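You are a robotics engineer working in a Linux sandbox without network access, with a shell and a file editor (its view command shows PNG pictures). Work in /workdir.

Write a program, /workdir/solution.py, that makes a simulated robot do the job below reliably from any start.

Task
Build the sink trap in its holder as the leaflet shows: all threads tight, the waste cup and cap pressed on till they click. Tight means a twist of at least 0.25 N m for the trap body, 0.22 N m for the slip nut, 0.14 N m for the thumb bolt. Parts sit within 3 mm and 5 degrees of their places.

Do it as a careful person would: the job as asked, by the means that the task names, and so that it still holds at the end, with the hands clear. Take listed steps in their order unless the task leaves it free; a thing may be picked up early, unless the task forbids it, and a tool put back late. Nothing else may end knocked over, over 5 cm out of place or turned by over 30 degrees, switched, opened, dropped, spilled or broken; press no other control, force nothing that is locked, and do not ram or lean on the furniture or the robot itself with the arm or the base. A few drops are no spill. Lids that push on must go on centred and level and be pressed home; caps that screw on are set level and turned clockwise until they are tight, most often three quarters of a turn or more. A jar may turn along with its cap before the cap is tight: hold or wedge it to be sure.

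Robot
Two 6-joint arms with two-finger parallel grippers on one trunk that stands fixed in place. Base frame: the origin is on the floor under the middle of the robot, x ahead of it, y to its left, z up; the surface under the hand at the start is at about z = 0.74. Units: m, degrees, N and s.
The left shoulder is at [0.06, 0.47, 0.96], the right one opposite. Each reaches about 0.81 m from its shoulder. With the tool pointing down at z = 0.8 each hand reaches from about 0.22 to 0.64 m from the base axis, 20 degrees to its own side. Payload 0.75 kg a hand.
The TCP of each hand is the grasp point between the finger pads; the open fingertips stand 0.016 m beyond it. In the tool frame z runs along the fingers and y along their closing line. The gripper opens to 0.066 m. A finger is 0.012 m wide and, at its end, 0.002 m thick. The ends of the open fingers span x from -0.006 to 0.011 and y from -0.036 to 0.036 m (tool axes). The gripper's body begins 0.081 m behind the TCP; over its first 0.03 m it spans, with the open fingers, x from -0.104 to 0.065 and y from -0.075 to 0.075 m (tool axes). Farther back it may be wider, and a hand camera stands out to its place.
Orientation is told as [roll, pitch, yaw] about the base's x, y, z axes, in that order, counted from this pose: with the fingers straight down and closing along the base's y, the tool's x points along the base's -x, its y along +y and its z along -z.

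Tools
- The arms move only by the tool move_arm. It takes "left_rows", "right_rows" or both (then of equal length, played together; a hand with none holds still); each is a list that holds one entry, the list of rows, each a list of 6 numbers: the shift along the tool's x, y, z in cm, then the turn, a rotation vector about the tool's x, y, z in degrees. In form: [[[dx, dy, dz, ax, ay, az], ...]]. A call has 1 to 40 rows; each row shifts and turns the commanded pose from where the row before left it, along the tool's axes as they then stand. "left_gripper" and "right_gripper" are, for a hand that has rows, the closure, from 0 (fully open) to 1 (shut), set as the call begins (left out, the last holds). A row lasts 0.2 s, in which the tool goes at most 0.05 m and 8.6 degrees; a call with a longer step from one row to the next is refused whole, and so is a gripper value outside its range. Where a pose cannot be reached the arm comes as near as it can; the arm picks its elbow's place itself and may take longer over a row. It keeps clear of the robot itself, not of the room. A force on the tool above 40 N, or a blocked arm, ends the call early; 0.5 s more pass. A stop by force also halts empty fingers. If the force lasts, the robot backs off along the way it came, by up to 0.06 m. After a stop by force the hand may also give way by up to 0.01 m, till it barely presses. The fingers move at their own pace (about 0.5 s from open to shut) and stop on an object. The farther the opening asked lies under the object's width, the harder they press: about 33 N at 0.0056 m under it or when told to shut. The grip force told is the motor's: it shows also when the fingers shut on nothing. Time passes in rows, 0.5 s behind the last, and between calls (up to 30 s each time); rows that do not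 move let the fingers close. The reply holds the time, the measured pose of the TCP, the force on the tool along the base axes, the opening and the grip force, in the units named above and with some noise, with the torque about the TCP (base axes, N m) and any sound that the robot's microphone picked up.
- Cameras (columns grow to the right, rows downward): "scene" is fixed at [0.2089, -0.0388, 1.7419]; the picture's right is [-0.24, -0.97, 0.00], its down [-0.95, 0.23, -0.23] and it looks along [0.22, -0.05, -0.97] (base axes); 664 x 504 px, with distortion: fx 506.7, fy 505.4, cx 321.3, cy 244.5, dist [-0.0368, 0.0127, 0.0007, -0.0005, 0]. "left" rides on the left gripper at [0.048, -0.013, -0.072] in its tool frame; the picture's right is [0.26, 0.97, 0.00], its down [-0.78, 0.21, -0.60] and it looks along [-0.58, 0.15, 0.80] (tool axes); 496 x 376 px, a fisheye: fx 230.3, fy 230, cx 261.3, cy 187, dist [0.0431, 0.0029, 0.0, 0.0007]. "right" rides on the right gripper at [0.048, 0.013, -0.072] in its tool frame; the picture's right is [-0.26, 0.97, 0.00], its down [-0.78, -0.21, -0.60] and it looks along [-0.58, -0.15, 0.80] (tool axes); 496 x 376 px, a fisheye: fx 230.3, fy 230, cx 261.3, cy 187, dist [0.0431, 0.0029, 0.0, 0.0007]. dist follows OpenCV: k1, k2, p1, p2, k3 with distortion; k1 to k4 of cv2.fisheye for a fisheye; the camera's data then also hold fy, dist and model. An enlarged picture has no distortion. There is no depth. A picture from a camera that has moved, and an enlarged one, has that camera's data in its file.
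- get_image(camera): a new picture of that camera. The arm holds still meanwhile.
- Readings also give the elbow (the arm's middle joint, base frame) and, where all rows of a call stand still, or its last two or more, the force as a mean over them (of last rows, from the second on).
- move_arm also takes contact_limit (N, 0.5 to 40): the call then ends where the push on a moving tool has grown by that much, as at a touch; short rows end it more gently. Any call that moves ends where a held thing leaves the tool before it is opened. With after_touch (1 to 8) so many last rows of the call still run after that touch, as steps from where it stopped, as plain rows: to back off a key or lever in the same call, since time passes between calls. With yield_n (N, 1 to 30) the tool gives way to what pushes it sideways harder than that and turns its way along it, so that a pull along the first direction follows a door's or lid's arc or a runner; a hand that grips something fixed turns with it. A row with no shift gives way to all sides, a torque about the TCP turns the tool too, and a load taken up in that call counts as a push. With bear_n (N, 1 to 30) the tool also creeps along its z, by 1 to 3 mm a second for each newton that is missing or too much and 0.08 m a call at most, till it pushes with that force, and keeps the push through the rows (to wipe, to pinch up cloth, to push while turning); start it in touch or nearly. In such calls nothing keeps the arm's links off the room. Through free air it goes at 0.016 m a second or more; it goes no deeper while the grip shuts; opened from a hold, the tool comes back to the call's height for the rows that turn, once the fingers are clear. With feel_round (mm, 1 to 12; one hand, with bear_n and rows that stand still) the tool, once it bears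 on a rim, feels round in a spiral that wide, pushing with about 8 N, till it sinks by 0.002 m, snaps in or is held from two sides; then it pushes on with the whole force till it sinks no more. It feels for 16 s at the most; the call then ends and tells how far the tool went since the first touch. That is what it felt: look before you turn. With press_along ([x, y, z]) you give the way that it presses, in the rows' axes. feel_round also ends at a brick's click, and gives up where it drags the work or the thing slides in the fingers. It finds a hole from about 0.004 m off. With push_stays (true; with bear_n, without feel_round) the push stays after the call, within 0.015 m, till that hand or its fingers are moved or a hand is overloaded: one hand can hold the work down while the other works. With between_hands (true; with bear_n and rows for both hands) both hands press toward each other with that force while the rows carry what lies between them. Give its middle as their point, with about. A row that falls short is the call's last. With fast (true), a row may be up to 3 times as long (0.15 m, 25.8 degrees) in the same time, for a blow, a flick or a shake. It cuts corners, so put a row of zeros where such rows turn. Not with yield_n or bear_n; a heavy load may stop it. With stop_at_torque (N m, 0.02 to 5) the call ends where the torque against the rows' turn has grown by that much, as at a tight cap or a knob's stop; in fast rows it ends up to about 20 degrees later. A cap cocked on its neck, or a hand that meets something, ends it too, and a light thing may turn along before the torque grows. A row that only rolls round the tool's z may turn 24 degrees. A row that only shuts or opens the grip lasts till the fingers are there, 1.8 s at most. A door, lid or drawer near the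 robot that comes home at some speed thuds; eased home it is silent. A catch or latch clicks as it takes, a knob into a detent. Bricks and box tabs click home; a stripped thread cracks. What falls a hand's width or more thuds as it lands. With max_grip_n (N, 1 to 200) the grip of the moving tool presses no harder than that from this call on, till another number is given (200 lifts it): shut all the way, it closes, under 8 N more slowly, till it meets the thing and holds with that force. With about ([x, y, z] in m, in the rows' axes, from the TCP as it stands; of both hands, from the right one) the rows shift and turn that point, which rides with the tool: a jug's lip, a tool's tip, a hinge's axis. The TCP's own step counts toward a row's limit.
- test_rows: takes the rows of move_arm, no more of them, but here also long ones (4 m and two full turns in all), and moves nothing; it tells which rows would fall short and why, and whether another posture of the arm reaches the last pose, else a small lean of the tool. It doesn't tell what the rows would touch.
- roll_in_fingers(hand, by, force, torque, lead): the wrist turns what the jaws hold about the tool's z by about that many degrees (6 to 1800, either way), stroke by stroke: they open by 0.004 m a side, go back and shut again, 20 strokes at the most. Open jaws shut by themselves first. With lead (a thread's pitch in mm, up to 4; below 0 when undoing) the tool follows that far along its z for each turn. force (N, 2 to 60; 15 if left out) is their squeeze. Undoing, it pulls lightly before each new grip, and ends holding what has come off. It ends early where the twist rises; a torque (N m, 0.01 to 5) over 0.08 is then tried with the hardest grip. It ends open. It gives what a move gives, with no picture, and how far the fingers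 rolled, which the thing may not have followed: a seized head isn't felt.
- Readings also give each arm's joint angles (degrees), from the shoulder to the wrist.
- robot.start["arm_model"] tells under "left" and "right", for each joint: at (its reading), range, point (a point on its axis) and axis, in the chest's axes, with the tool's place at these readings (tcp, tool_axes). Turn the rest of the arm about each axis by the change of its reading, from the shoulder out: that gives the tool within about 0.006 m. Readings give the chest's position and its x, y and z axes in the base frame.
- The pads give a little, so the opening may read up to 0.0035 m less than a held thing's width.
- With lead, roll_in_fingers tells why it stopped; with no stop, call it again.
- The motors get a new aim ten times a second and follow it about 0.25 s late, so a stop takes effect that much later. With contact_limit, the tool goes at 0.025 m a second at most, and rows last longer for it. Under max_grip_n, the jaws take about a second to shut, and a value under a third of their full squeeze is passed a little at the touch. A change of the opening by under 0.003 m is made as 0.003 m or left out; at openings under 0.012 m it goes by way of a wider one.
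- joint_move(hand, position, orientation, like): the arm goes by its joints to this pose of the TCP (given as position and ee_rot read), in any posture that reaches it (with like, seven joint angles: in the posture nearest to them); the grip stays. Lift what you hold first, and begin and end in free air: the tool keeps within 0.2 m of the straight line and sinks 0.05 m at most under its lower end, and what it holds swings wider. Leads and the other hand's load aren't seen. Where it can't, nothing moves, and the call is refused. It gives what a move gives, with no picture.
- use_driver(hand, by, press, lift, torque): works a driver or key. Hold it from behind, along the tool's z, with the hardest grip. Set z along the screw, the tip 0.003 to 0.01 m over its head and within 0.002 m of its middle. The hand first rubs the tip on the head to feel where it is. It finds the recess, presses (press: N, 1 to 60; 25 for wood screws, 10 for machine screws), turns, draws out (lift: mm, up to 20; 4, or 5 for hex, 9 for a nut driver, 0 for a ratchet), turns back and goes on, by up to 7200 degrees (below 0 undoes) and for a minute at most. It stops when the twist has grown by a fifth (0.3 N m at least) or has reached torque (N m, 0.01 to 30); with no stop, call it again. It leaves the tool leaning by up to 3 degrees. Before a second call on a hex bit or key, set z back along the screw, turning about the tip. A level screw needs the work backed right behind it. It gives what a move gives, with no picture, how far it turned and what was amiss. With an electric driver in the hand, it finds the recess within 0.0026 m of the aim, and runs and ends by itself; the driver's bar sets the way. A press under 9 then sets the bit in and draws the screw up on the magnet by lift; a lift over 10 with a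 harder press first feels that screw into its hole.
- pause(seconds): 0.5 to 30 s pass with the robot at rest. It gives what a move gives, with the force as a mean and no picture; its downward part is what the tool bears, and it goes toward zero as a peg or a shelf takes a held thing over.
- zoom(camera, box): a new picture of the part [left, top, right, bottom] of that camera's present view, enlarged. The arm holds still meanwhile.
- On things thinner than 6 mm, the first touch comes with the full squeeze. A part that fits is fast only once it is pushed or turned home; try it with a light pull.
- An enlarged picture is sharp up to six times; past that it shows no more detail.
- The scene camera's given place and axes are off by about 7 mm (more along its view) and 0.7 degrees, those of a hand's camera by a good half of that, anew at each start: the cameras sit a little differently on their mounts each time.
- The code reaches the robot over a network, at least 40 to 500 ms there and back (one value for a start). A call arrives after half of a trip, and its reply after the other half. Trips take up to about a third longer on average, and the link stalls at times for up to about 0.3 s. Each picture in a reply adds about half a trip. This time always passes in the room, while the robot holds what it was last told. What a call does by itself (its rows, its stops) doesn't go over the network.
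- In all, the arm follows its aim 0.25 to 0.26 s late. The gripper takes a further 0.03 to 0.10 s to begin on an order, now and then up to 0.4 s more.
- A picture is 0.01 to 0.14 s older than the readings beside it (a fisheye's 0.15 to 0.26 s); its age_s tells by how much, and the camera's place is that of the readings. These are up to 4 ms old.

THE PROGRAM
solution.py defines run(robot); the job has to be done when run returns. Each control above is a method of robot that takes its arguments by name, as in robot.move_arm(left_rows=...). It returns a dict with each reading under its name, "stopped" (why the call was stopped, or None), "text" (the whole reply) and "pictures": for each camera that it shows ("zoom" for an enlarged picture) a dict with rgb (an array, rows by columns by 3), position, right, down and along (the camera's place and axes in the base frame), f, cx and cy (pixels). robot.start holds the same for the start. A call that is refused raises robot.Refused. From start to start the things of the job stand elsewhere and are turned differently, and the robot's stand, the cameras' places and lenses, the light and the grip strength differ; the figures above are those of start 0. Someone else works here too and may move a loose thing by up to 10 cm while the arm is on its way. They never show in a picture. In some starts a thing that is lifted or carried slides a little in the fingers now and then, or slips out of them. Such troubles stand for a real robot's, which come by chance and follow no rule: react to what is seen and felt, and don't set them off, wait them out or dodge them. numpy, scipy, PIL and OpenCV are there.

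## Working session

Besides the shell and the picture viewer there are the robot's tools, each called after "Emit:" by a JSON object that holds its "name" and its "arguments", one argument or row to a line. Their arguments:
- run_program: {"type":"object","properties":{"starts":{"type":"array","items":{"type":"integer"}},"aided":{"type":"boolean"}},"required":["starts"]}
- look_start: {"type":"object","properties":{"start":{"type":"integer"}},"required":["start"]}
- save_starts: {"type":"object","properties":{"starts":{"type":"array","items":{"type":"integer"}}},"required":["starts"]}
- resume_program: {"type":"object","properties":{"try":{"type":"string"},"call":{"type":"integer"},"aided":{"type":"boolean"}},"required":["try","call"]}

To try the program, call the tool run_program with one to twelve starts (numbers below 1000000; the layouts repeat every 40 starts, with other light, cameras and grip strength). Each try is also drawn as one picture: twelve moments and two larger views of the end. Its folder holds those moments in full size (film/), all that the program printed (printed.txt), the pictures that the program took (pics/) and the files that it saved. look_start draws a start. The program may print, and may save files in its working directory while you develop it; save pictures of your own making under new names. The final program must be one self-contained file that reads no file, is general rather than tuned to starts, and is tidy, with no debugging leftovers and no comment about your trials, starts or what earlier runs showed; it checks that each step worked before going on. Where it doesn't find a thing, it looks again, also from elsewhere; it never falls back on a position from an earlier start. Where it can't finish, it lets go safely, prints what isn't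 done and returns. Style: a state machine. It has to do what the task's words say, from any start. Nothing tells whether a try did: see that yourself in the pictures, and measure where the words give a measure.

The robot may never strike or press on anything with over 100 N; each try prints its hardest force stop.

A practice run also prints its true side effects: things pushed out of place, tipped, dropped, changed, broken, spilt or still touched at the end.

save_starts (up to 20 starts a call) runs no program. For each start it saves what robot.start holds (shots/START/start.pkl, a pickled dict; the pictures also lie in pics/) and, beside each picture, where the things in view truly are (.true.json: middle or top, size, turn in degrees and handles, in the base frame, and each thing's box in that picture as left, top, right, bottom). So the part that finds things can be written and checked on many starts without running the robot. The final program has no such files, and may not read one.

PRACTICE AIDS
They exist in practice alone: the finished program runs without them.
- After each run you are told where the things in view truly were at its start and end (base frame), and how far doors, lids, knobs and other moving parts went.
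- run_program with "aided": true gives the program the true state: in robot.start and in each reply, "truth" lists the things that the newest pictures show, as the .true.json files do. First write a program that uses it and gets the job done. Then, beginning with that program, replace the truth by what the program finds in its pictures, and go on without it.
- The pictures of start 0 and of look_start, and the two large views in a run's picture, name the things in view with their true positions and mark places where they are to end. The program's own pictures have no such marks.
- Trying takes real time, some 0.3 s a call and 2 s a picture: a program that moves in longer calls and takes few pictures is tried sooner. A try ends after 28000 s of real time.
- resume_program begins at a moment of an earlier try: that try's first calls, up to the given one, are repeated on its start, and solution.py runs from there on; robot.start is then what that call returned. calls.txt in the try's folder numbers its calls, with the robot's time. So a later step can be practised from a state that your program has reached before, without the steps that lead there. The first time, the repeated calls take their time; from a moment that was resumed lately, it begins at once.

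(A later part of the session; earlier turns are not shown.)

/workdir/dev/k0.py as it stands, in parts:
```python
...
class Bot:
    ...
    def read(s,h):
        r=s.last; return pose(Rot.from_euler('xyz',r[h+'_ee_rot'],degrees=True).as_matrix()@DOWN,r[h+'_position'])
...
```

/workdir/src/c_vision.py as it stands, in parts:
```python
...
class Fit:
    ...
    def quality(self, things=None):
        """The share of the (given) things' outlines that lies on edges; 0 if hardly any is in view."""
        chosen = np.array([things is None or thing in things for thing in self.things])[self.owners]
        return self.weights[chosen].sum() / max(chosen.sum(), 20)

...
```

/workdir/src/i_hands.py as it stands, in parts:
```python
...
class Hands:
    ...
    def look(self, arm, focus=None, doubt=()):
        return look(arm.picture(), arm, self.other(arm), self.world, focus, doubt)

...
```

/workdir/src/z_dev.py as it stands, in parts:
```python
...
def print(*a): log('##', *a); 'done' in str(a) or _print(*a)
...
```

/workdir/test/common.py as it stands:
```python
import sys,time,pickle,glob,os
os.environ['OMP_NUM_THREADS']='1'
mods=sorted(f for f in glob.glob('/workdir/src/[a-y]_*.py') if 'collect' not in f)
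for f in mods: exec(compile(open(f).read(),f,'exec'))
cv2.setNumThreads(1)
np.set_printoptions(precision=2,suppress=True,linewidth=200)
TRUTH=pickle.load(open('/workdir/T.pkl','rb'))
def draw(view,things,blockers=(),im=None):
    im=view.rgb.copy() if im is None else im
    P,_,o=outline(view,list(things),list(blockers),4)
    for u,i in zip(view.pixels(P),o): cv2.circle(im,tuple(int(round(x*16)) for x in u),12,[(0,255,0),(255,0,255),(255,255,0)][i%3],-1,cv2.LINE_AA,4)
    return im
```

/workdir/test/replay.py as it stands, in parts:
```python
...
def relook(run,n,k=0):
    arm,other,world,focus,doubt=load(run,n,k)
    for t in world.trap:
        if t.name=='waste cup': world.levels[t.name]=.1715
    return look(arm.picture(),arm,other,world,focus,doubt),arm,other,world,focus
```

```bash
cd /workdir; cat > test/trapq.py <<'E'
exec(open('/workdir/test/replay.py').read())
import re, multiprocessing as mp
def one(a):
    run,n,state=a
    try: fit,arm,other,world,thing=relook(run,n)
    except Setback as e: return run,n,state,None
    trap=[t for t in world.trap if t is not thing]; cnt=np.array([t in trap for t in fit.things])[fit.owners].sum()
    return run,n,state,(fit.quality(trap),cnt,len(trap),fit.quality([world.holder,*trap]))
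jobs=[]
for f in sorted(glob.glob('/workdir/runs/042*/out.txt')):
    state=None
    for l in open(f):
        m=re.match(r'(\w+) \[(.*)\] call',l)
        if m: state=m.groups()
        m=re.match(r'  look(\d+) [lr] q',l)
        if m and state[0] in('insert','inspect','screw','press','centre','plan') and state[1]!='sediment cup' and (int(m.group(1))%3==0 or '275' in f or '279' in f): jobs.append((f.split('/')[3],int(m.group(1)),state))
with mp.Pool(2) as P: R=P.map(one,jobs)
bad=[r for r in R if r[0].endswith('275') and r[1]>80]; good=[r for r in R if r not in bad]
print('toppled',[(r[1],r[3] and round(r[3][0],2),r[3] and int(r[3][1])) for r in bad])
print('fails',[r[:3] for r in good if r[3] is None],len(good))
for r in sorted([r for r in good if r[3]],key=lambda r:r[3][0])[:22]: print(r[:3],np.round(r[3],2))
E
time python3 test/trapq.py
```

```text
toppled [(85, np.float64(0.39), 406), (88, np.float64(0.45), 307), (96, np.float64(0.37), 359), (99, np.float64(0.49), 303), (107, np.float64(0.55), 242), (110, np.float64(0.53), 242), (117, np.float64(0.41), 603), (118, np.float64(0.42), 577), (119, np.float64(0.41), 579), (120, np.float64(0.45), 391), (130, np.float64(0.38), 289), (133, np.float64(0.42), 356), (141, np.float64(0.39), 392), (144, np.float64(0.46), 244), (151, np.float64(0.54), 108), (152, np.float64(0.46), 121), (153, np.float64(0.49), 121), (154, np.float64(0.51), 128), (155, np.float64(0.49), 120), (156, np.float64(0.49), 301), (157, np.float64(0.44), 485), (158, np.float64(0.37), 463), (159, np.float64(0.41), 493), (160, np.float64(0.33), 489), (161, np.float64(0.41), 458), (163, np.float64(0.35), 271), (164, np.float64(0.39), 471), (165, np.float64(0.37), 499), (166, np.float64(0.38), 447), (167, np.float64(0.4), 503), (168, np.float64(0.39), 486), (169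, np.float64(0.4), 492), (170, np.float64(0.4), 478), (172, np.float64(0.39), 245), (173, np.float64(0.34), 478), (174, np.float64(0.35), 513), (176, np.float64(0.3), 506), (177, np.float64(0.39), 495)]
fails [] 399
('042_start279', 17, ('insert', 'lower sealing ring')) [  0.55 103.     1.     0.66]
('042_start277', 33, ('screw', 'trap body')) [  0.56 120.     2.     0.69]
('042_start279', 16, ('insert', 'lower sealing ring')) [  0.6  122.     1.     0.66]
('042_start279', 27, ('insert', 'trap body')) [  0.6  258.     2.     0.68]
('042_start279', 36, ('screw', 'trap body')) [  0.6 110.    2.    0.7]
('042_start278', 36, ('screw', 'trap body')) [  0.6  116.     2.     0.72]
('042_start279', 34, ('screw', 'trap body')) [  0.61 109.     2.     0.71]
('042_start279', 30, ('insert', 'trap body')) [  0.61 167.     2.     0.68]
('042_start279', 29, ('insert', 'trap body')) [  0.62 167.     2.     0.69]
('042_start279', 28, ('insert', 'trap body')) [  0.64 221.     2.     0.69]
('042_start251', 15, ('insert', 'lower sealing ring')) [  0.64 183.     1.     0.71]
('042_start251', 33, ('screw', 'trap body')) [  0.66 121.     2.     0.76]
('042_start279', 31, ('inspect', 'trap body')) [  0.66 134.     2.     0.71]
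('042_start279', 15, ('insert', 'lower sealing ring')) [  0.66 172.     1.     0.69]
('042_start251', 27, ('insert', 'trap body')) [ 0.66 69.    2.    0.77]
('042_start279', 58, ('insert', 'slip nut')) [  0.67 486.     5.     0.68]
('042_start278', 99, ('insert', 'waste strainer')) [  0.68 582.     8.     0.71]
('042_start279', 89, ('centre', 'upper sealing ring')) [  0.68 673.     8.     0.69]
('042_start278', 111, ('insert', 'waste strainer')) [  0.68 582.     8.     0.71]
('042_start278', 33, ('screw', 'trap body')) [  0.68 123.     2.     0.76]
('042_start274', 33, ('insert', 'trap body')) [ 0.68 83.    2.    0.75]
('042_start251', 36, ('screw', 'trap body')) [  0.68 121.     2.     0.77]
real	1m6.302s
user	2m7.327s
sys	0m2.374s
```

```bash
cd /workdir; for s in 217 251 253 277 279; do f=runs/042_start$s/out.txt; n=$(grep -n "^## .*: \(it\|the\) " $f | head -1 | cut -d: -f1); echo "== $s"; sed -n "$((n-14)),$((n+32))p" $f | grep -v "travel\|^    [a-z ]* err\[.*0/0$\|^    \(slip\|waste c\|upper\|trap\|dip\)" | cut -c1-150 | awk '/^(take|plan)/{c++} {print} /load/{if(c>1)exit}' | tail -n +3; done
```

```text
== 217
inspect [dip tube] call 241 t466.8 real 1052 cpu 60
  look45 r q0.83 st0.84 d0.0° [-0.1  0.   0. ] focus0.83 [-0.3 -1.2 -0. ] 2° err[-0.5 -0.5  0.5] tilt 1/0 0.2s
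  sits True [-0.2 -1.1 91. ] level 91.0 tilt 1.4
tick_off [dip tube] call 242 t466.8 real 1055 cpu 60
## dip tube: done
plan [red washer] call 242 t466.8 real 1055 cpu 60
  pick right 28 cost 0.0 at [ 265.5   93.2  751.9] tilt 18 
take [red washer] call 242 t466.8 real 1055 cpu 60
  look46 r q0.78 st0.00 d0.1° [-0.8  0.6 -0.4] focus0.60 [ 1.1 -1.4  0.5] 8° err[ 0.4 -1.6  6.8] tilt 13/18 0.2s
look_around [red washer] call 244 t471.5 real 1061 cpu 60
    glide#245 z64.0 [ 0.  -0.3  1.2] 0.1° F[-0.7 -3.  -0.7]
## red washer: it is not where it was
recover [red washer] call 245 t473.2 real 1063 cpu 60
survey [red washer] call 245 t473.2 real 1063 cpu 60
    red washer err[-0.9 -0.8  6.4] tilt 19/18
    thumb bolt err[-1.2 -0.3 -0.4] tilt 90/90
plan [red washer] call 254 t481.9 real 1090 cpu 63
  pick left 36 cost 0.3 at [ 265.6   93.2  752.1] tilt 19 
take [red washer] call 254 t481.9 real 1090 cpu 63
  look47 l q0.88 st0.00 d0.1° [-1.3  0.2  1. ] focus0.85 [ 3.9 -0.7 -2.5] 19° err[ 2.5 -0.4  3.8] tilt 19/18 0.2s
    glide#257 z32.8 [-0.4 -0.4 -2.6] 0.2° F[ 2.  -2.3 -0.7]
  look48 l q0.88 st0.00 d0.4° [ 0.8  0.7  0.3] focus0.85 [-0.9  0.1 -0.8] 1° err[ 1.7 -0.3  3.1] tilt 19/18 0.3s
    glide#259 z18.6 [-0.7  0.3 -0.7] 0.2° F[ 0.6  0.4 -0.8]
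    glide#260 z8.0 [-1.5  0.3  0.2] 0.1° F[-2.   1.8 -0.5]
    glide#261 z8.0 [-0.8  0.2  0.2] 0.2° F[-1.2  0.7 -0.7]
    squeeze#262 w38.1 gf33.2
    glide#263 z53.4 [ 0.6  0.4 -0.5] 0.4° F[ 0.4 -0.5 -1.6]
   load49 q0.86 w38.1 [-0.  -0.3  0. ] [-0.7 -0.1  0.6] err[ 0.4  0.3  2.8] tilt 19/18
== 251
take [red washer] call 252 t525.4 real 1173 cpu 63
  look45 l q0.79 st0.00 d0.3° [-1.6 -0.5 -0.4] focus0.64 [ 0.4  0.5  0.5] 11° err[-0.8  1.2  5.1] tilt 18/23 0.3s
    glide#255 z38.0 [ 0.7 -0.8  1.7] 0.3° F[ 1.1 -1.2 -0.4]
  look46 l q0.77 st0.00 d0.2° [-0.4 -0.5 -0.6] focus0.67 [-0.1  0.2  0.5] 1° err[-1.   1.4  5.6] tilt 19/23 0.2s
    glide#257 z22.4 [-0.3  0.3 -0.5] 0.2° F[ 1.1 -1.1 -0.5]
    glide#258 z12.5 [ 0.3 -1.3  0.1] 0.2° F[ 2.1 -3.3 -0.7]
    glide#259 z10.6 [-0.7  1.1 -1.9] 0.3° F[-1.6  3.9  0.1]
    glide#260 z10.9 [ 0.1  0.7 -1.6] 0.4° F[ 1.9 -2.1 -0.3]
    glide#261 z11.1 [ 0.   0.3 -1.3] 0.2° F[ 1.2 -1.4  0. ]
    squeeze#262 w0.0 gf24.5
    glide#264 z61.1 [ 0.8  1.5 -4. ] 0.4° F[ 0.5 -0.4 -1.7]
## red washer: the fingers closed to 0 mm on it
recover [red washer] call 264 t550.5 real 1206 cpu 63
survey [red washer] call 264 t550.5 real 1206 cpu 63
    thumb bolt err[-0.4 -3.  -0.4] tilt 90/90
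plan [red washer] call 274 t558.2 real 1232 cpu 66
  pick left 28 cost 0.2 at [ 346.9 -125.4  748. ] tilt 0 
take [red washer] call 274 t558.2 real 1232 cpu 66
  look47 l q0.83 st0.84 d0.2° [ 0.8  0.9  0.2] focus0.85 [ 0.5 -0.3 -0.5] 1° err[ 0.6 -0.3  0. ] tilt 1/0 0.4s
    glide#277 z30.2 [ 0.2 -0.4 -1.5] 0.1° F[ 2.7 -2.8  0.3]
  look48 l q0.84 st0.83 d0.0° [-0.1 -0.2  0.1] focus0.87 [ 0.1 -0.1  0.1] 0° err[ 0.6 -0.3  0.1] tilt 1/0 0.3s
    glide#279 z14.9 [-0.8  0.1 -2.7] 0.2° F[ 1.3 -1.8 -0.6]
    glide#280 z13.0 [-2.2  1.3 -4.6] 0.5° F[ 2.7 -4.6 -1. ]
    glide#281 z14.0 [-1.4  0.5 -3.6] 0.1° F[ 1.5 -2.7 -0.3]
    glide#282 z9.0 [-1.1 -0.3  1.9] 0.2° F[-0.9  0.6 -0.3]
    glide#283 z8.8 [-0.6  0.2  1.7] 0.1° F[ 0.2  1.  -0.5]
    glide#284 z7.9 [-0.9 -0.1  0.8] 0.1° F[ 0.8 -0.6 -0.8]
    squeeze#285 w38.2 gf31.7
    glide#286 z49.0 [-1.3 -0.4  0.5] 0.1° F[ 1.5 -3.  -0.3]
   load49 q0.86 w38.2 [-0.3 -0.6  0.1] [ 0.4 -0.8  0. ] err[ 0.4 -0.8 -1. ] tilt 1/0
== 253
inspect [waste strainer] call 469 t888.5 real 1989 cpu 71
  look90 r q0.85 st0.84 d0.3° [ 0.6  0.4  0.3] focus0.82 [ 0.1 -0.5  0.3] 0° err[ 0.1  0.8  0. ] tilt 0/0 0.3s
  sits True [  0.2  -0.3 199.2] level 199.0 tilt 0.3
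tick_off [waste strainer] call 470 t888.5 real 1991 cpu 71
## waste strainer: done
plan [thumb bolt] call 470 t888.5 real 1991 cpu 71
  pick right 124f cost 6.9 at [ 344.  -229.9  757.5] tilt 90 rest [ 453.9 -273.   757.6] 90
take [thumb bolt] call 470 t888.5 real 1993 cpu 73
  look91 r q0.78 st0.00 d0.2° [-1.  -1.  -0.3] focus0.60 [ 2.1  2.2  0.2] 3° err[ 4.   0.9 -0.1] tilt 90/118 0.2s
look_around [thumb bolt] call 472 t895.3 real 2001 cpu 74
    glide#473 z61.0 [-0.5 -1.3  0.1] 0.5° F[-3.5 -2.1  0.3]
## thumb bolt: it is not where it was
recover [thumb bolt] call 473 t897.1 real 2003 cpu 74
survey [thumb bolt] call 473 t897.1 real 2003 cpu 74
    thumb bolt err[ 0.6 -0.4 -0.4] tilt 90/118
plan [thumb bolt] call 483 t901.3 real 2027 cpu 78
  pick right 124 cost 7.1 at [ 342.8 -229.6  757.5] tilt 90 rest [ 344.4 -163.1  757.6] 90
take [thumb bolt] call 483 t901.3 real 2030 cpu 80
  look92 r q0.81 st0.00 d0.4° [-0.2  0.1  0.5] focus0.58 [-2.3  1.5  0.8] 2° err[-1.7  1.2 -0. ] tilt 91/118 0.2s
look_around [thumb bolt] call 486 t918.4 real 2048 cpu 81
    glide#487 z59.2 [ 0.8  0.6  0.1] 0.2° F[ 1.6  0.8 -0.3]
plan [thumb bolt] call 488 t920.2 real 2053 cpu 82
  pick right 112f cost 7.4 at [ 339.7 -225.3  768.4] tilt 118 rest [ 454.  -273.   757.6] 90
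take [thumb bolt] call 488 t920.2 real 2055 cpu 84
  look94 r q0.89 st0.00 d0.1° [ 0.2  0.4 -0.6] focus0.88 [-0.1  0.2  0. ] 1° err[ 0.2  0.8  0.5] tilt 118/118 0.2s
    glide#492 z32.8 [-0.1 -1.9 -0.7] 0.3° F[-0.4 -0.6 -1.2]
  look95 r q0.87 st0.00 d0.1° [ 0.1 -0.4 -0.2] focus0.85 [ 0.  -0.2 -0.4] 1° err[-0.1  0.8  0.5] tilt 117/118 0.2s
    glide#494 z20.2 [ 0.4  0.3  1. ] 0.4° F[ 0.1  0.3 -0.8]
    glide#495 z11.2 [ 0.1  0.6  3. ] 0.4° F[ 0.   3.2  5.7]
    glide#496 z11.2 [ 0.   0.6  3. ] 0.4° F[-2.1  1.7  5. ]
    glide#497 z11.4 [-0.1  0.4  3.1] 0.3° F[-1.4 -0.9  3.4]
    glide#498 z11.2 [ 0.2  0.6  3. ] 0.3° F[-2.7 -0.4  5.5]
    squeeze#499 w18.5 gf33.2
    glide#500 z59.2 [ 0.3 -0.8  1.1] 0.4° F[-0.5 -0.4 -0.5]
   load96 q0.87 w18.5 [ 0.   0.8  0.4] [ 0.1 -0.4 -0.2] err[-1.1  1.   1.3] tilt 117/118
== 277
inspect [upper sealing ring] call 531 t995.9 real 2077 cpu 78
  look90 r q0.78 st0.82 d0.3° [ 0.6 -0.2  1.6] focus0.85 [-0.2 -0.7 -0.1] 1° err[ 0.7 -0.1 -0.2] tilt 1/0 0.4s
  sits True [  0.6  -0.1 208.8] level 209.4 tilt 0.4
tick_off [upper sealing ring] call 532 t995.9 real 2079 cpu 79
## upper sealing ring: done
plan [waste strainer] call 532 t995.9 real 2079 cpu 79
  pick right 44 cost 0.4 at [ 554.7 -301.   753.8] tilt 40 
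take [waste strainer] call 532 t995.9 real 2079 cpu 79
  look91 r q0.74 st0.81 d0.2° [-0.8 -0.4 -0.3] focus0.51 [ 1.9 -3.7 -1.2] 15° err[  5.2 -10.3   6.4] tilt 37/15 0.8s
look_around [waste strainer] call 535 t1008.1 real 2094 cpu 80
    glide#536 z74.7 [-0.9  0.6 -0.5] 0.3° F[ 0.5  0.1 -0.6]
## waste strainer: it is not where it was
recover [waste strainer] call 536 t1010.5 real 2096 cpu 80
survey [waste strainer] call 536 t1010.5 real 2096 cpu 80
    waste strainer err[ 0.3 -1.   0. ] tilt 15/15
    thumb bolt err[ 0.2 -0.3 -0.4] tilt 90/90
plan [waste strainer] call 548 t1017.5 real 2119 cpu 83
  pick right 36 cost 0.2 at [ 546.7 -293.3  744.8] tilt 15 
take [waste strainer] call 548 t1017.5 real 2119 cpu 83
  look92 r q0.81 st0.00 d0.1° [-0.4 -0.6 -0.3] focus0.78 [ 0.2  0.3  0. ] 1° err[ 0.4 -0.6  0.1] tilt 14/15 0.3s
    glide#551 z36.9 [-1.7 -0.9 -2.4] 0.6° F[-2.4 -2.4  0.3]
  look93 r q0.75 st0.00 d0.1° [ 0.5 -0.2 -0.2] focus0.68 [-0.1  0.1  0.3] 1° err[ 0.4 -0.5  0.4] tilt 14/15 0.3s
    glide#553 z24.8 [-1.9 -0.3 -0.4] 0.4° F[-2.5 -0.8 -0.3]
    glide#554 z26.7 [ 0.3  0.8  1.5] 0.2° F[-0.9 -0.1  0.4]
    glide#555 z13.8 [ 0.  -1.  -0.5] 0.1° F[-0.1 -0.4 -0.9]
    glide#556 z13.8 [-0.6 -0.6 -0.5] 0.3° F[ 0.6  0.  -1.3]
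    squeeze#557 w58.5 gf31.0
    glide#558 z57.9 [-1.6 -0.9 -3.9] 0.4° F[ 3.7  1.8 -1.4]
   load94 q0.74 w58.5 [ 0.1  0.4 -0.1] [ 0.1 -0.4 -0.7] err[ 0.2  0.6  0.6] tilt 15/15
== 279
  look97 r q0.77 st0.77 d0.3° [-0.6 -0.1 -0.7] focus0.73 [ 1.5 -0.3  0.2] 1° err[ 0.5 -1.2 -0.3] tilt 1/0 0.3s
  sits True [  0.5  -0.4 198.9] level 199.0 tilt 0.7
tick_off [waste strainer] call 564 t1006.0 real 2084 cpu 86
## waste strainer: done
plan [thumb bolt] call 564 t1006.0 real 2084 cpu 86
  pick left 100 cost 7.4 at [ 280.    85.9  749.6] tilt 90 rest [ 358.4   83.8  757.6] 90
take [thumb bolt] call 564 t1006.0 real 2086 cpu 89
  look98 l q0.70 st0.00 d0.5° [-0.  -2.2 -1.5] focus0.26 [ 0.  0.  0.] 0° err[-14.8 -96.1  -0.4] tilt 90/90 0.7s
look_around [thumb bolt] call 567 t1019.2 real 2101 cpu 89
    glide#568 z57.7 [-1.1 -0.8 -3.3] 0.4° F[ 1.6 -1.6 -0.3]
## thumb bolt: it is not where it was
recover [thumb bolt] call 568 t1021.4 real 2103 cpu 89
survey [thumb bolt] call 568 t1021.4 real 2103 cpu 89
    thumb bolt err[ 0.   0.4 -0.4] tilt 90/90
plan [thumb bolt] call 578 t1027.0 real 2121 cpu 92
  pick left 124f cost 7.3 at [ 294.   182.8  749.6] tilt 90 rest [ 358.6   84.1  757.6] 90
take [thumb bolt] call 578 t1027.0 real 2123 cpu 94
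  look99 l q0.88 st0.00 d0.3° [-3.   0.3 -0.2] focus0.87 [-0.1 -0.9 -0.5] 0° err[-0.1 -0.5 -0.8] tilt 90/90 0.2s
    glide#581 z24.1 [-0.6 -1.1 -0.3] 0.2° F[ 0.6 -0.4 -1.2]
  look100 l q0.87 st0.00 d0.1° [ 1.1 -0.6  0.5] focus0.82 [ 0.2  0.  -0.2] 0° err[ 0.  -0.5 -0.9] tilt 90/90 0.2s
    glide#583 z10.1 [ 0.3  0.4 -0.9] 0.3° F[ 1.3  0.5 -1. ]
    glide#584 z1.4 [-0.1 -0.   0.3] 0.2° F[ 0.2  0.   0.7]
    squeeze#585 w18.6 gf28.1
    glide#586 z50.8 [-0.2 -0.3  0.3] 0.5° F[-0.3  0.5 -0.8]
   load101 q0.88 w18.6 [ 0.3 -0.9 -0.3] [ 0.9 -1.  -0.2] err[-0.1 -0.6 -0.6] tilt 90/90
```

```bash
cd /workdir; wc -l src/*; cat mk.py; cat test/sub.py; ls runs | tail -30
```

```text
   191 src/a_geometry.py
   251 src/b_shapes.py
   298 src/c_vision.py
   288 src/d_arm.py
   194 src/e_parts.py
   303 src/f_seeing.py
    80 src/g_looking.py
   259 src/h_planning.py
   336 src/i_hands.py
   255 src/j_job.py
   123 src/z_dev.py
  2578 total
"""python3 mk.py final | python3 mk.py [stop_after=99] [minutes=75] [resume pickle]"""
import sys,glob
src=''.join(open(f).read() for f in sorted(glob.glob('/workdir/src/[a-y]_*.py')))
a=sys.argv[1:]
if a[:1]!=['final']:
    a+=['99','75',''][len(a):]
    src+=f'\n\nSTOP_AFTER, MINUTES, RESUME = {a[0]}, {a[1]}, {a[2]!r}\n'+open('/workdir/src/z_dev.py').read()
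open('/workdir/solution.py','w').write(src)
compile(src,'solution.py','exec')
def sub(path, old, new):
    path='/workdir/src/'+path if '/' not in path else path
    s=open(path).read()
    assert s.count(old)==1, (path, old[:70], s.count(old))
    open(path,'w').write(s.replace(old,new))
def between(path, a, b, new):
    path='/workdir/src/'+path
    s=open(path).read(); i=s.index(a); j=s.index(b,i+1) if b else len(s)
    open(path,'w').write(s[:i]+new+s[j:])
A,B,C,D,E,F,G,H,I,J,Z='a_geometry.py b_shapes.py c_vision.py d_arm.py e_parts.py f_seeing.py g_looking.py h_planning.py i_hands.py j_job.py z_dev.py'.split()
039_start24
039_start28
039_start29
039_start7
039_start8
040_start217
040_start251
040_start253
040_start259
040_start261
040_start270
040_start272
040_start274
040_start275
040_start277
040_start278
040_start279
041_start253
042_start217
042_start251
042_start253
042_start259
042_start261
042_start270
042_start272
042_start274
042_start275
042_start277
042_start278
042_start279
```

```bash
cd /workdir; cat src/j_job.py
```

```text
# --------------------------------------------------------------------------------------------- job

MOST_SETBACKS = 9  # for one part


class Job:
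    """The state machine. Each state is a method that returns the next one, or None at the end."""

    def __init__(self, robot):
        self.link, self.world = Link(robot), World()
        self.hands = Hands(self.link, self.world)
        self.planner = self.hands.planner
        self.todo, self.progress = list(STEPS), Progress()
        self.board_found = False
        self.pick = None
        self.arm = None  # the one that last worked at the trap and still looks at it

    @property
    def part(self):
        return self.todo[0]

    def run(self, state):
        while state:
            try:
                state = state()
            except Exception as setback:  # whatever went wrong, the hands have to get clear and try again
                print(f"{self.part.name if self.todo else 'at the end'}: {setback}")
                self.progress.setbacks += 1
                state = self.recover if self.progress.setbacks <= MOST_SETBACKS and self.todo else self.give_up

    def prepare(self):
        """Takes both arms off the board, and finds how their cameras sit."""
        for arm in self.hands.arms:
            arm.jump(self.hands.parkings[arm.side][0])
            arm.calibrate()
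        return self.survey

    def survey(self):
        """Finds the board, the holder, the leaflet and the loose parts with the scene camera."""
        world, area, first = self.world, self.search_area(), self.world.scene_mending is None
        for arm in self.hands.arms:
            if first:
                arm.travel([self.hands.parkings[arm.side][1]])
            else:
                self.hands.park(arm, out_of_sight=True)
        if not self.board_found:
            size = View.of(self.link.robot.start["pictures"]["scene"]).size
            world.board.pose = blue_board(self.link.zoom("scene", (0, 0, *size)))
        corners = np.array([(x, y, z) for z, x, y in product((0, 0.08), area[:, 0], area[::-1, 1])])
        view, self.board_found = stitched_view(self.link, apply(world.board.pose, corners)), False
        locate_board(view, world)
        self.board_found = True
        if first:
            world.holder.pose = world.board.pose
            locate_leaflet(view, world)
        locate_holder(view, world)
        forget_moved(view, world)
        find_parts(view, world, self.unplaced(), area)
        world.sort_rings()
        if self.progress.setbacks % 3 == 2:  # the scene camera may be misled, so the hands' cameras get a turn
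            world.loose.pop(self.part.name, None)
        return self.plan

    def search_area(self):
        return WORK_AREA + np.array([(-0.02, -0.08), (0.02, 0.08)]) * min(self.progress.searches, 2)

    def unplaced(self):
        elsewhere = [thing.name for thing in (*self.world.trap, *(arm.load for arm in self.hands.arms if arm.load))]
        return [part for part in self.todo if part.name not in elsewhere]

    def spot(self, arm, point, reach):
        """Looks for the part round a point with a hand's camera, and tells whether it is there."""
        near = np.clip(apply(inverse(self.world.board.pose), point)[:2] + [(-reach,), (reach,)], *self.search_area())
        find_parts(arm.picture(), self.world, [self.part], near, [arm.gripper()])
        return self.part.name in self.world.loose

    def search(self):
        """Looks for the part with the hands' cameras: where it was last seen, then all over the table."""
        area, last = self.search_area(), self.world.last_loose.get(self.part.name)
        self.progress.searches += 1
        spots = grid(np.linspace(*area[:, 0], 5)[1::2], np.linspace(*area[:, 1], 9)[1::2])
        points = list(apply(self.world.board.pose, np.c_[RANDOM.normal(spots, 15 * MM), np.zeros(len(spots))]))
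        for point in ([last.pose[:3, 3]] if last else []) + points:
            with suppress(Setback):
                if self.spot(self.hands.face(point, (0.14, 0.2, 0.26), self.hands.arms), point, 0.16):
                    return self.plan
        raise Setback("it is nowhere to be seen")

    def plan(self):
        """Decides how to go on with the part."""
        for arm in self.hands.arms:
            if not arm.has_bearings:
                self.hands.take_bearings(arm, 10 * MM * self.progress.setbacks)
        if self.pick and self.pick.arm.load:
            well_held = fit_load(self.pick.arm.picture(), self.pick.arm, self.world) > FAIR_FIT
            return self.insert if well_held and self.progress.setbacks % 2 and self.pick.rest is None else self.stage
        if self.part.name not in self.world.loose:
            return self.inspect
        self.pick = self.planner.pick(self.part, 1.5 * self.progress.setbacks, self.progress.stagings)
        return self.take

    def take(self):
        """Homes in on the part, grips it and lifts it. If it lies otherwise than it seemed, plans anew."""
        part, pick, arm = self.part, self.pick, self.pick.arm
        thing, held = self.world.loose[part.name], inverse(pick.pose) @ pick.tool
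        thing.pose, self.arm = pick.pose, None
        planned_cost = self.planner.cost_of(part, pick, pick.tool)
        self.hands.park(self.hands.other(arm))
        self.hands.go(arm, backed(pick.tool, STAND_OFF), opening=pick.grip.opening)
        for doubt, distance in (((8, 3), 28 * MM), ((3, 1.5), None)):
            if not self.hands.finds(arm, thing, doubt, leniency=0.03 * self.progress.setbacks):
                return self.look_around
            tool = spun_like(thing.pose, pick.pose) @ held
            cost = self.planner.cost_of(part, pick, tool)
            if (cost > planned_cost + 2 or norm((tool - pick.tool)[:3, 3]) > 15 * MM) and self.progress.replans < 3:
                self.progress.replans += 1
                arm.glide(backed(pick.tool, STAND_OFF))
                return self.plan
            if not np.isfinite(cost):
                raise Setback("the hand cannot get at it")
            if distance:
                arm.glide(backed(tool, distance))
        self.hands.close_in(arm, tool)
        self.hands.lift(arm, thing, pick.grip)
        self.progress.replans = 0
        return self.insert if pick.rest is None else self.stage

    def look_around(self):
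        """The part is not where it was. The scene camera gets the first try to find it, the hand's the next."""
        arm, point = self.pick.arm, self.world.loose.pop(self.part.name).pose[:3, 3]
        arm.glide(backed(self.pick.tool, STAND_OFF))
        self.progress.replans += 1
        if self.progress.setbacks and self.progress.replans < 6 and self.spot(arm, point, 0.08):
            return self.plan
        raise Setback("it is not where it was")

    def stage(self):
        """Puts the part down where it can be taken in a better way."""
        arm = self.pick.arm
        self.hands.park(self.hands.other(arm))
        self.hands.put_down(arm, self.part, self.planner.put_down(arm, self.part, self.pick.rest))
        self.progress.stagings += 1
        if self.progress.stagings > 3:
            raise Setback("it has been put down too often")
        return self.plan

    def insert(self):
        """Brings the part into the trap; a thread gets its first turn and a push fit its push."""
        part, arm = self.part, self.pick.arm
        spins, costs = self.planner.entering_costs(arm, part, inverse(arm.load.pose)[None], arm.width, LEEWAY)
        if not np.isfinite(costs.min()):
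            return self.stage
        self.hands.park(self.hands.other(arm))
        self.link.sounds.clear()
        self.hands.enter(arm, part, spins[costs.argmin()])
        level = part.seat if part.joining in ("set", "drop") else part.entry
        self.world.put_in_trap(part, level * MM, yaw_of(arm.carried().pose))
        arm.load, self.progress.turned = None, 0.0
        if part.joining == "screw":
            self.hands.start_thread(arm, part, self.progress)
        elif part.joining == "press":
            self.hands.press(arm, part, self.progress)
        self.hands.release(arm, self.pick.grip.opening)
        self.arm = arm
        return self.inspect

    def inspect(self):
        """Looks how the part sits in the trap, and decides what is left to do with it."""
        part, world, progress = self.part, self.world, self.progress
        was_put_in, arm, self.arm = world.in_trap(part), self.arm, None
        sits_right, pose = self.hands.examine(arm, part)
        if pose is None and not was_put_in:
            return self.search
        hangs = part.joining == "drop" and pose is not None and not sits_right
        if hangs and progress.pokes < 2 and norm(apply(inverse(world.axis()), pose[:3, 3])[:2]) < 5 * MM:
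            return self.centre
        if not (sits_right or progress.fast):
            world.take_from_trap(part)
            if pose is not None:
                world.note_loose(part, pose)
        if not (sits_right or (progress.fast and progress.setbacks > 1)):
            raise Setback("it is not seen to sit right")
        home = sits_right and pose[2, 3] - BOARD_TOP < (part.entry + part.seat) / 2 * MM
        if part.joining == "screw" and progress.tightenings < (1 if home else 2):
            return self.screw
        if part.joining == "press" and not (progress.clicked or (home and progress.pokes > 1)):
            return self.press
        return self.tick_off

    def screw(self):
        part, hands = self.part, self.hands
        if part.steadied:
            sweep, helper, held = self.planner.steadying(part)
            hands.park(sweep.arm)
            hands.steady(helper, held)
        else:
            sweep = self.planner.sweep(hands.arms, part, part.grips[0])
            hands.park(hands.other(sweep.arm))
        tight = hands.tighten(part, sweep, self.progress)
        self.progress.tightenings += tight
        if part.steadied:
            hands.release(helper, FULL_OPENING)
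            self.world.steadied = False
        if not tight:
            raise Setback("it does not get tight")
        self.arm = sweep.arm
        return self.inspect

    def press(self):
        self.arm = self.hands.poke(self.part, self.progress)
        if not self.progress.clicked:
            raise Setback("it does not click")
        return self.inspect

    def centre(self):
        self.world.put_in_trap(self.part, self.part.seat * MM, 0.0)
        self.progress.pokes += 1
        self.arm = self.hands.centre(self.part)
        return self.inspect

    def tick_off(self):
        """Notes that the part is in its place, and turns to the next one."""
        part, self.progress = self.todo.pop(0), Progress()
        self.world.put_in_trap(part, part.seat * MM, yaw_of(self.world.in_trap(part).pose))
        print(f"{part.name}: done")
        if not self.todo:
            return self.finish
        return self.plan if self.part.name in self.world.loose else self.survey

    def recover(self):
        """Brings the hands into free air and begins again with a look at everything."""
        self.arm = None
        self.hands.get_clear()
        return self.survey

    def finish(self):
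        for arm in self.hands.arms:
            self.hands.park(arm)
        print("The sink trap is built.")

    def give_up(self):
        """Puts down what a hand holds, gets clear and says what is left."""
        for action in (self.hands.get_clear, self.unload, *(partial(self.hands.park, arm) for arm in self.hands.arms)):
            with suppress(Exception):
                action()
        print("Not done:", ", ".join(part.name for part in self.todo) or "taking the arms back")

    def unload(self):
        if self.pick and self.pick.arm.load:
            self.stage()


def run(robot):
    job = Job(robot)
    job.run(job.prepare)
```

```bash
cd /workdir; cat src/i_hands.py
```

```text
# ------------------------------------------------------------------------------------------- hands

EMPTY_WIDTH = 0.8 * MM
HOVER = 30  # mm over the trap's mouth at which a part arrives
NUDGES = np.array([(0, 0), (0, 0), (1.6, 0), (-1.6, 0), (0, 1.2), (0, -1.2), (3.2, 0), (-3.2, 0)]) * MM
THREAD_PUSH = np.r_[0, 0, 0, -3 * UP]
TURN_STEP = 7 * DEG
PRESS_FORCES = (8, 14, 20, 24, 27)


@dataclass
class Progress:
    """What has happened so far to the part that is being put in."""
    setbacks: int = 0
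    searches: int = 0
    replans: int = 0
    stagings: int = 0
    turned: float = 0.0
    tightenings: int = 0
    pokes: int = 0
    clicked: bool = False

    @property
    def fast(self):
        """Whether the part can no longer be lifted off the trap."""
        return self.clicked or self.turned > np.pi


class Hands:
    """The moves that the steps are made of."""

    def __init__(self, link, world):
        self.link, self.world = link, world
        self.arms = [Arm(link, side) for side in SHOULDERS]
        self.planner = Planner(world, self.arms)
        self.parkings = {arm.side: parking(arm, View.of(link.robot.start["pictures"]["scene"]).eye)
                         for arm in self.arms}

    # Getting about and looking

    def other(self, arm):
        return self.arms[1 - self.arms.index(arm)]

    def go(self, arm, tool, **grip):
        arm.travel(self.planner.route(arm, arm.solve(tool)), **grip)

    def park(self, arm, out_of_sight=False):
        posture = self.parkings[arm.side][out_of_sight]
        if abs(arm.joints - posture).max() > 5 * DEG:
            arm.travel(self.planner.route(arm, posture))

    def look(self, arm, focus=None, doubt=()):
        return look(arm.picture(), arm, self.other(arm), self.world, focus, doubt)

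    def finds(self, arm, thing, doubt, leniency):
        """Whether a look shows a loose thing. The farther it seems to be off, the clearer it has to show."""
        before = thing.pose
        quality = self.look(arm, thing, doubt).quality([thing])
        surprise = min(norm((thing.pose - before)[:3, 3]) / (12 * MM), 1)
        return quality > max(0.6 + 0.14 * surprise - leniency, FAIR_FIT)

    def look_at_trap(self, arm, focus=None, doubt=()):
        fit = self.look(arm, focus, doubt)
        if fit.quality([thing for thing in (self.world.holder, *self.world.trap) if thing is not focus]) < POOR_FIT:
            raise Setback("the trap is not where it was")
        return fit

    def face(self, point, distances, arms):
        """Brings one of the arms' cameras over a point, with the other arm out of the way. Gives that arm."""
        arm, tool = self.planner.viewpoint(point, distances, arms)
        self.park(self.other(arm))
        self.go(arm, tool, **({} if arm.load else {"opening": FULL_OPENING}))
        return arm

    def take_bearings(self, arm, scatter):
        """A first look at the holder and the board, from a safe distance."""
        point = self.world.holder.pose[:3, 3] + np.r_[RANDOM.normal(0, scatter, 2), 0]
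        self.face(point + UP * (self.world.top_near(point) - point[2]) / 2, (0.13, 0.17, 0.21), [arm])
        if not (arm.calibrated or arm.load):
            arm.calibrate()
        self.look_at_trap(arm)

    def release(self, arm, opening):
        arm.let_go(opening)
        arm.load = None
        arm.glide(self.planner.way_out(arm), free=False)

    def get_clear(self):
        """Opens the hands that carry nothing and draws them back from the work, the upper one first."""
        for arm in sorted(self.arms, key=lambda arm: -arm.pad[2]):
            if arm.load and arm.width > EMPTY_WIDTH:
                arm.glide(self.planner.way_out(arm), free=False)
            elif arm.load or arm.pad[2] < self.world.top_near(arm.pad) + 20 * MM:
                self.release(arm, min(arm.width + 16 * MM, FULL_OPENING))
        self.world.steadied = False

    def examine(self, arm, part):
        """Looks up to three times for the part in the trap; `arm` may be looking at it already.

        Gives whether it sits right, and its pose, which is None if it is not there.
        A part that no hand has put there must be seen twice.
        """
        world, known, seen, sightings = self.world, self.world.in_trap(part), None, 0
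        level, yaw = (world.levels[part.name], yaw_of(known.pose)) if known else (part.seat * MM, 0.0)
        try:
            for attempt, doubt in enumerate(((2, 1, 2), (5, 2, 4), (10, 4, 8))):
                world.put_in_trap(part, level, yaw)
                thing = world.in_trap(part)
                if attempt or not arm:
                    point = part.middle(thing.pose)[:3, 3] + RANDOM.normal(0, 8 * MM, 3)
                    arm = self.face(point, (0.07, 0.1, 0.13), self.arms)
                fit = self.look_at_trap(arm, thing, doubt)
                tinted = shows_colour(fit.view, part, thing.pose, [arm.gripper(), *world.trap[:-1]])
                if fit.quality([thing]) > (SURE_FIT, GOOD_FIT, FAIR_FIT)[bool(known) + int(tinted)]:
                    seen = thing.pose
                    sightings += part.sits_right(inverse(world.axis(but=thing)) @ seen, level)
                    if sightings > (0 if known else 1):
                        known, yaw = thing, yaw_of(seen)
                        return True, seen
            return False, seen
        finally:
            world.take_from_trap(part)
            if known:
                world.put_in_trap(part, level, yaw)

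    # Carrying

    def check_load(self, arm, view, least_fit=FAIR_FIT):
        if arm.width < EMPTY_WIDTH:
            raise Setback("it has left the fingers")
        if fit_load(view, arm, self.world) < least_fit:
            raise Setback("it does not sit in the fingers as it should")

    def close_in(self, arm, tool):
        """Brings the open fingers round what they are to hold."""
        for _ in range(2):
            arm.settle(backed(tool, 12 * MM), 1.5 * MM, tries=3)
            arm.settle(tool, MM, tries=4, free=False)
            if arm.miss(tool) < 1.8 * MM:
                break

    def lift(self, arm, thing, grip):
        """Shuts the fingers on a loose part and lifts it."""
        arm.squeeze(0, rows=5)
        width = arm.width
        if not grip.holds(width):
            self.release(arm, grip.opening)
            del self.world.loose[thing.name]
            raise Setback(f"the fingers closed to {width / MM:.0f} mm on it")
        arm.load = Thing(thing.name, thing.shape, inverse(arm.tool) @ self.world.loose.pop(thing.name).pose)
        arm.glide(self.planner.way_out(arm))
        self.check_load(arm, arm.picture())

    def put_down(self, arm, part, rest):
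        self.go(arm, raised(rest, 35 * MM) @ inverse(arm.load.pose))
        for height in (12 * MM, -0.5 * MM):
            view = arm.picture()
            with suppress(Setback):
                look(view, arm, self.other(arm), self.world)
            self.check_load(arm, view, least_fit=0)
            arm.settle(raised(rest, height) @ inverse(arm.load.pose), 1.2 * MM, tries=3, free=height > 0)
        self.world.note_loose(part, self.world.rested(part, arm.carried().pose, 15))
        self.release(arm, min(arm.width + 16 * MM, FULL_OPENING))

    def align(self, arm, goal, tolerance):
        """Moves and looks in turn till the load is seen to be at its goal, which each look renews."""
        for _ in range(3):
            arm.settle(goal(), tolerance, tries=3)
            self.check_load(arm, self.look_at_trap(arm).view)
            if arm.miss(goal()) < 2 * tolerance:
                break
        arm.settle(goal(), tolerance, tries=4)

    def sinks_to(self, arm, tool):
        """Lowers the load, and tells whether it got there."""
        for _ in range(3):
            arm.glide(tool, step=4 * MM, free=False)
            if arm.pad[2] - apply(tool, PAD)[2] < 2.7 * MM:
                return True
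        return False

    def enter(self, arm, part, spin):
        """Brings the load over the trap and lowers it as far as it goes without force.

        Where it catches, it is tried again with a nudge along or across the hand's heading.
        """
        def tool(level, nudge=(0, 0)):
            pose = self.world.axis() @ shift(z=level * MM) @ rz(spin) @ inverse(arm.load.pose)
            return shift(*(nudge[0] * np.cross(pose[:3, 1], UP) + nudge[1] * pose[:3, 1])) @ pose

        self.go(arm, tool(part.mouth + HOVER))
        self.align(arm, partial(tool, part.mouth + HOVER), 4 * MM)
        for nudge in NUDGES:
            self.align(arm, partial(tool, part.mouth + 12), 1.5 * MM)
            self.align(arm, partial(tool, part.mouth + 4, nudge), 0.7 * MM)
            levels = np.arange(part.mouth - 5, part.entry + 1.5, -12)
            if all(self.sinks_to(arm, tool(level, nudge)) for level in levels):
                self.sinks_to(arm, tool(part.entry, nudge))
                return
        raise Setback("it does not go in")

    # Pressing and screwing

    def press(self, arm, part, progress):
        """Pushes down harder and harder till the part clicks or the fingers slide."""
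        height = arm.pad[2]
        for force in PRESS_FORCES:
            arm.push_down(force)
            progress.clicked = any("snap" in sound or "click" in sound for sound in self.link.sounds)
            if progress.clicked:
                self.world.put_in_trap(part, part.seat * MM, 0.0)
            if progress.clicked or height - arm.pad[2] > 9 * MM:
                break

    def reach_in(self, arm, tool, opening):
        """Brings the fingers to a pose on the trap, which each look renews."""
        self.go(arm, backed(tool(), STAND_OFF), opening=opening)
        self.look_at_trap(arm)
        arm.glide(backed(tool(), 28 * MM))
        self.look_at_trap(arm)
        self.close_in(arm, tool())

    def poke(self, part, progress):
        """Presses a part that sits loosely in the trap home with the fingertips."""
        def tool():
            return self.world.axis() @ shift(z=part.entry * MM + 4 * MM) @ held

        ways = [(arm, held) for arm in self.arms for held in grasps(part, part.poke)]
        costs = [self.planner.entering_costs(arm, part, held[None], part.poke.width * MM) for arm, held in ways]
        best = np.argmin([cost.min() for _, cost in costs])
        (arm, held), (spins, cost) = ways[best], costs[best]
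        held = rz(spins[cost.argmin()]) @ held
        self.park(self.other(arm))
        self.reach_in(arm, tool, part.poke.width * MM)
        arm.glide(raised(tool(), -6 * MM), free=False)
        self.press(arm, part, progress)
        progress.pokes += 1
        arm.send([arm.aim_for(arm.joints)] * 3)
        arm.glide(raised(tool(), 8 * MM), free=False)
        self.release(arm, FULL_OPENING)
        return arm

    def centre(self, part):
        """Shuts the fingers gently round a ring that hangs askew, from three sides, so that it drops into place."""
        def tool(turn=0.0):
            held = part.poke.tool(sweep.start - turn, sweep.pitch, sweep.flip)
            return self.world.axis() @ shift(z=part.seat * MM) @ held

        sweep = self.planner.sweep(self.arms, part, part.poke)
        arm = sweep.arm
        self.park(self.other(arm))
        self.reach_in(arm, tool, FULL_OPENING)
        for turn in np.linspace(0, min(sweep.span, np.pi / 2), 3):
            arm.settle(tool(turn), 1.2 * MM, tries=3, free=False)
            arm.squeeze(0, force=8, rows=6)
            arm.let_go(FULL_OPENING)
        self.release(arm, FULL_OPENING)
        return arm

    def start_thread(self, arm, part, progress):
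        """Gives the part that the fingers hold on its thread a first turn."""
        axis, turns = self.world.axis(), np.arange(6) * TURN_STEP
        arm.push_down(3)
        path = arm.solve(axis @ rz(-turns) @ inverse(axis) @ arm.tool)
        reach = np.cumprod(np.isfinite(strain(path[1:]))).sum()
        arm.follow(path[:reach + 1], wrench=THREAD_PUSH)
        self.run_down(part, progress, turns[reach])

    def steady(self, arm, held):
        """Takes hold of the waste cup, so that it cannot turn."""
        self.reach_in(arm, lambda: self.world.axis() @ held, FULL_OPENING)
        arm.squeeze(0, rows=5)
        self.world.steadied = True
        if not PARTS["waste cup"].grips[1].holds(arm.width):
            raise Setback("the helping hand has no hold on the waste cup")

    def run_down(self, part, progress, turn):
        """Notes that a part went farther down its thread."""
        progress.turned += turn
        share = min(progress.turned / (part.turns * 2 * np.pi), 1)
        yaw = yaw_of(self.world.in_trap(part).pose) - turn
        self.world.put_in_trap(part, (part.entry + (part.seat - part.entry) * share) * MM, yaw)

    def tighten(self, part, sweep, progress):
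        """Turns a part clockwise, stroke by stroke, and tells whether its twist has grown well beyond tight.

        The joints' friction shows in the twist, so a first stroke with open fingers learns it at each heading.
        While the thread runs free the grip is so light that it would slip; near the end the hand turns by steps.
        """
        arm, grip = sweep.arm, part.grips[0]
        turns = np.linspace(0, sweep.span, int(sweep.span / TURN_STEP) + 2)
        every, end, twists = list(range(1, len(turns))), part.turns * 2 * np.pi, []

        def tool(turn=0.0):
            level = self.world.axis() @ shift(z=self.world.levels[part.name])
            return level @ grip.tool(sweep.start - turn, sweep.pitch, sweep.flip)

        def stroke(stops, height=0.0):
            """Turns the hand from stop to stop, and yields each with the twist felt there."""
            path = arm.solve(raised(tool(turns), height))
            for last, stop in zip((0, *stops), stops):
                arm.follow(path[last + 1:stop + 1], wrench=THREAD_PUSH)
                yield stop, arm.twist_felt

        self.reach_in(arm, lambda: raised(tool(), 5 * MM), grip.opening)
        friction, stop = dict(stroke(every, 5 * MM)), every[-1]
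        for count in range(int((max(end - progress.turned, end / 2) + 4 * np.pi) / sweep.span)):
            arm.follow(arm.solve(raised(tool(turns[stop - 1::-1]), 2 * MM)))
            if count % 2 == 0:
                self.look_at_trap(arm, self.world.in_trap(part), (0.2, 0.4, 1.0))
            arm.settle(tool(), 1.2 * MM, tries=3, free=False)
            stepping = progress.turned + sweep.span > end or sum(twists[-1:]) > 0.6 * part.tight
            arm.squeeze(0, 200 if stepping else 3 * part.tight / grip.width / MM, rows=5)
            if not grip.holds(arm.width):
                raise Setback(f"the fingers closed to {arm.width / MM:.0f} mm on it")
            for stop, twist in stroke(every if stepping else every[-1:]):
                twists.append(twist - friction[stop])
                if is_tight(twists, part.tight):
                    break
            arm.let_go(grip.opening)
            self.run_down(part, progress, turns[stop])
            if is_tight(twists, part.tight):
                break
        self.release(arm, grip.opening)
        return is_tight(twists, part.tight)


def is_tight(twists, tight):
    """Whether the twist has gone well beyond tight, or has stayed high while the hardest grip slips.

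    It is read with the hand at rest, when it has eased from its peak.
    """
    bars = {1: max(tight + 0.12, 0.3), 3: tight + 0.07, 8: tight + 0.02, 36: 0.7 * tight}
    return any(len(twists) >= count and np.mean(twists[-count:]) > least for count, least in bars.items())
```

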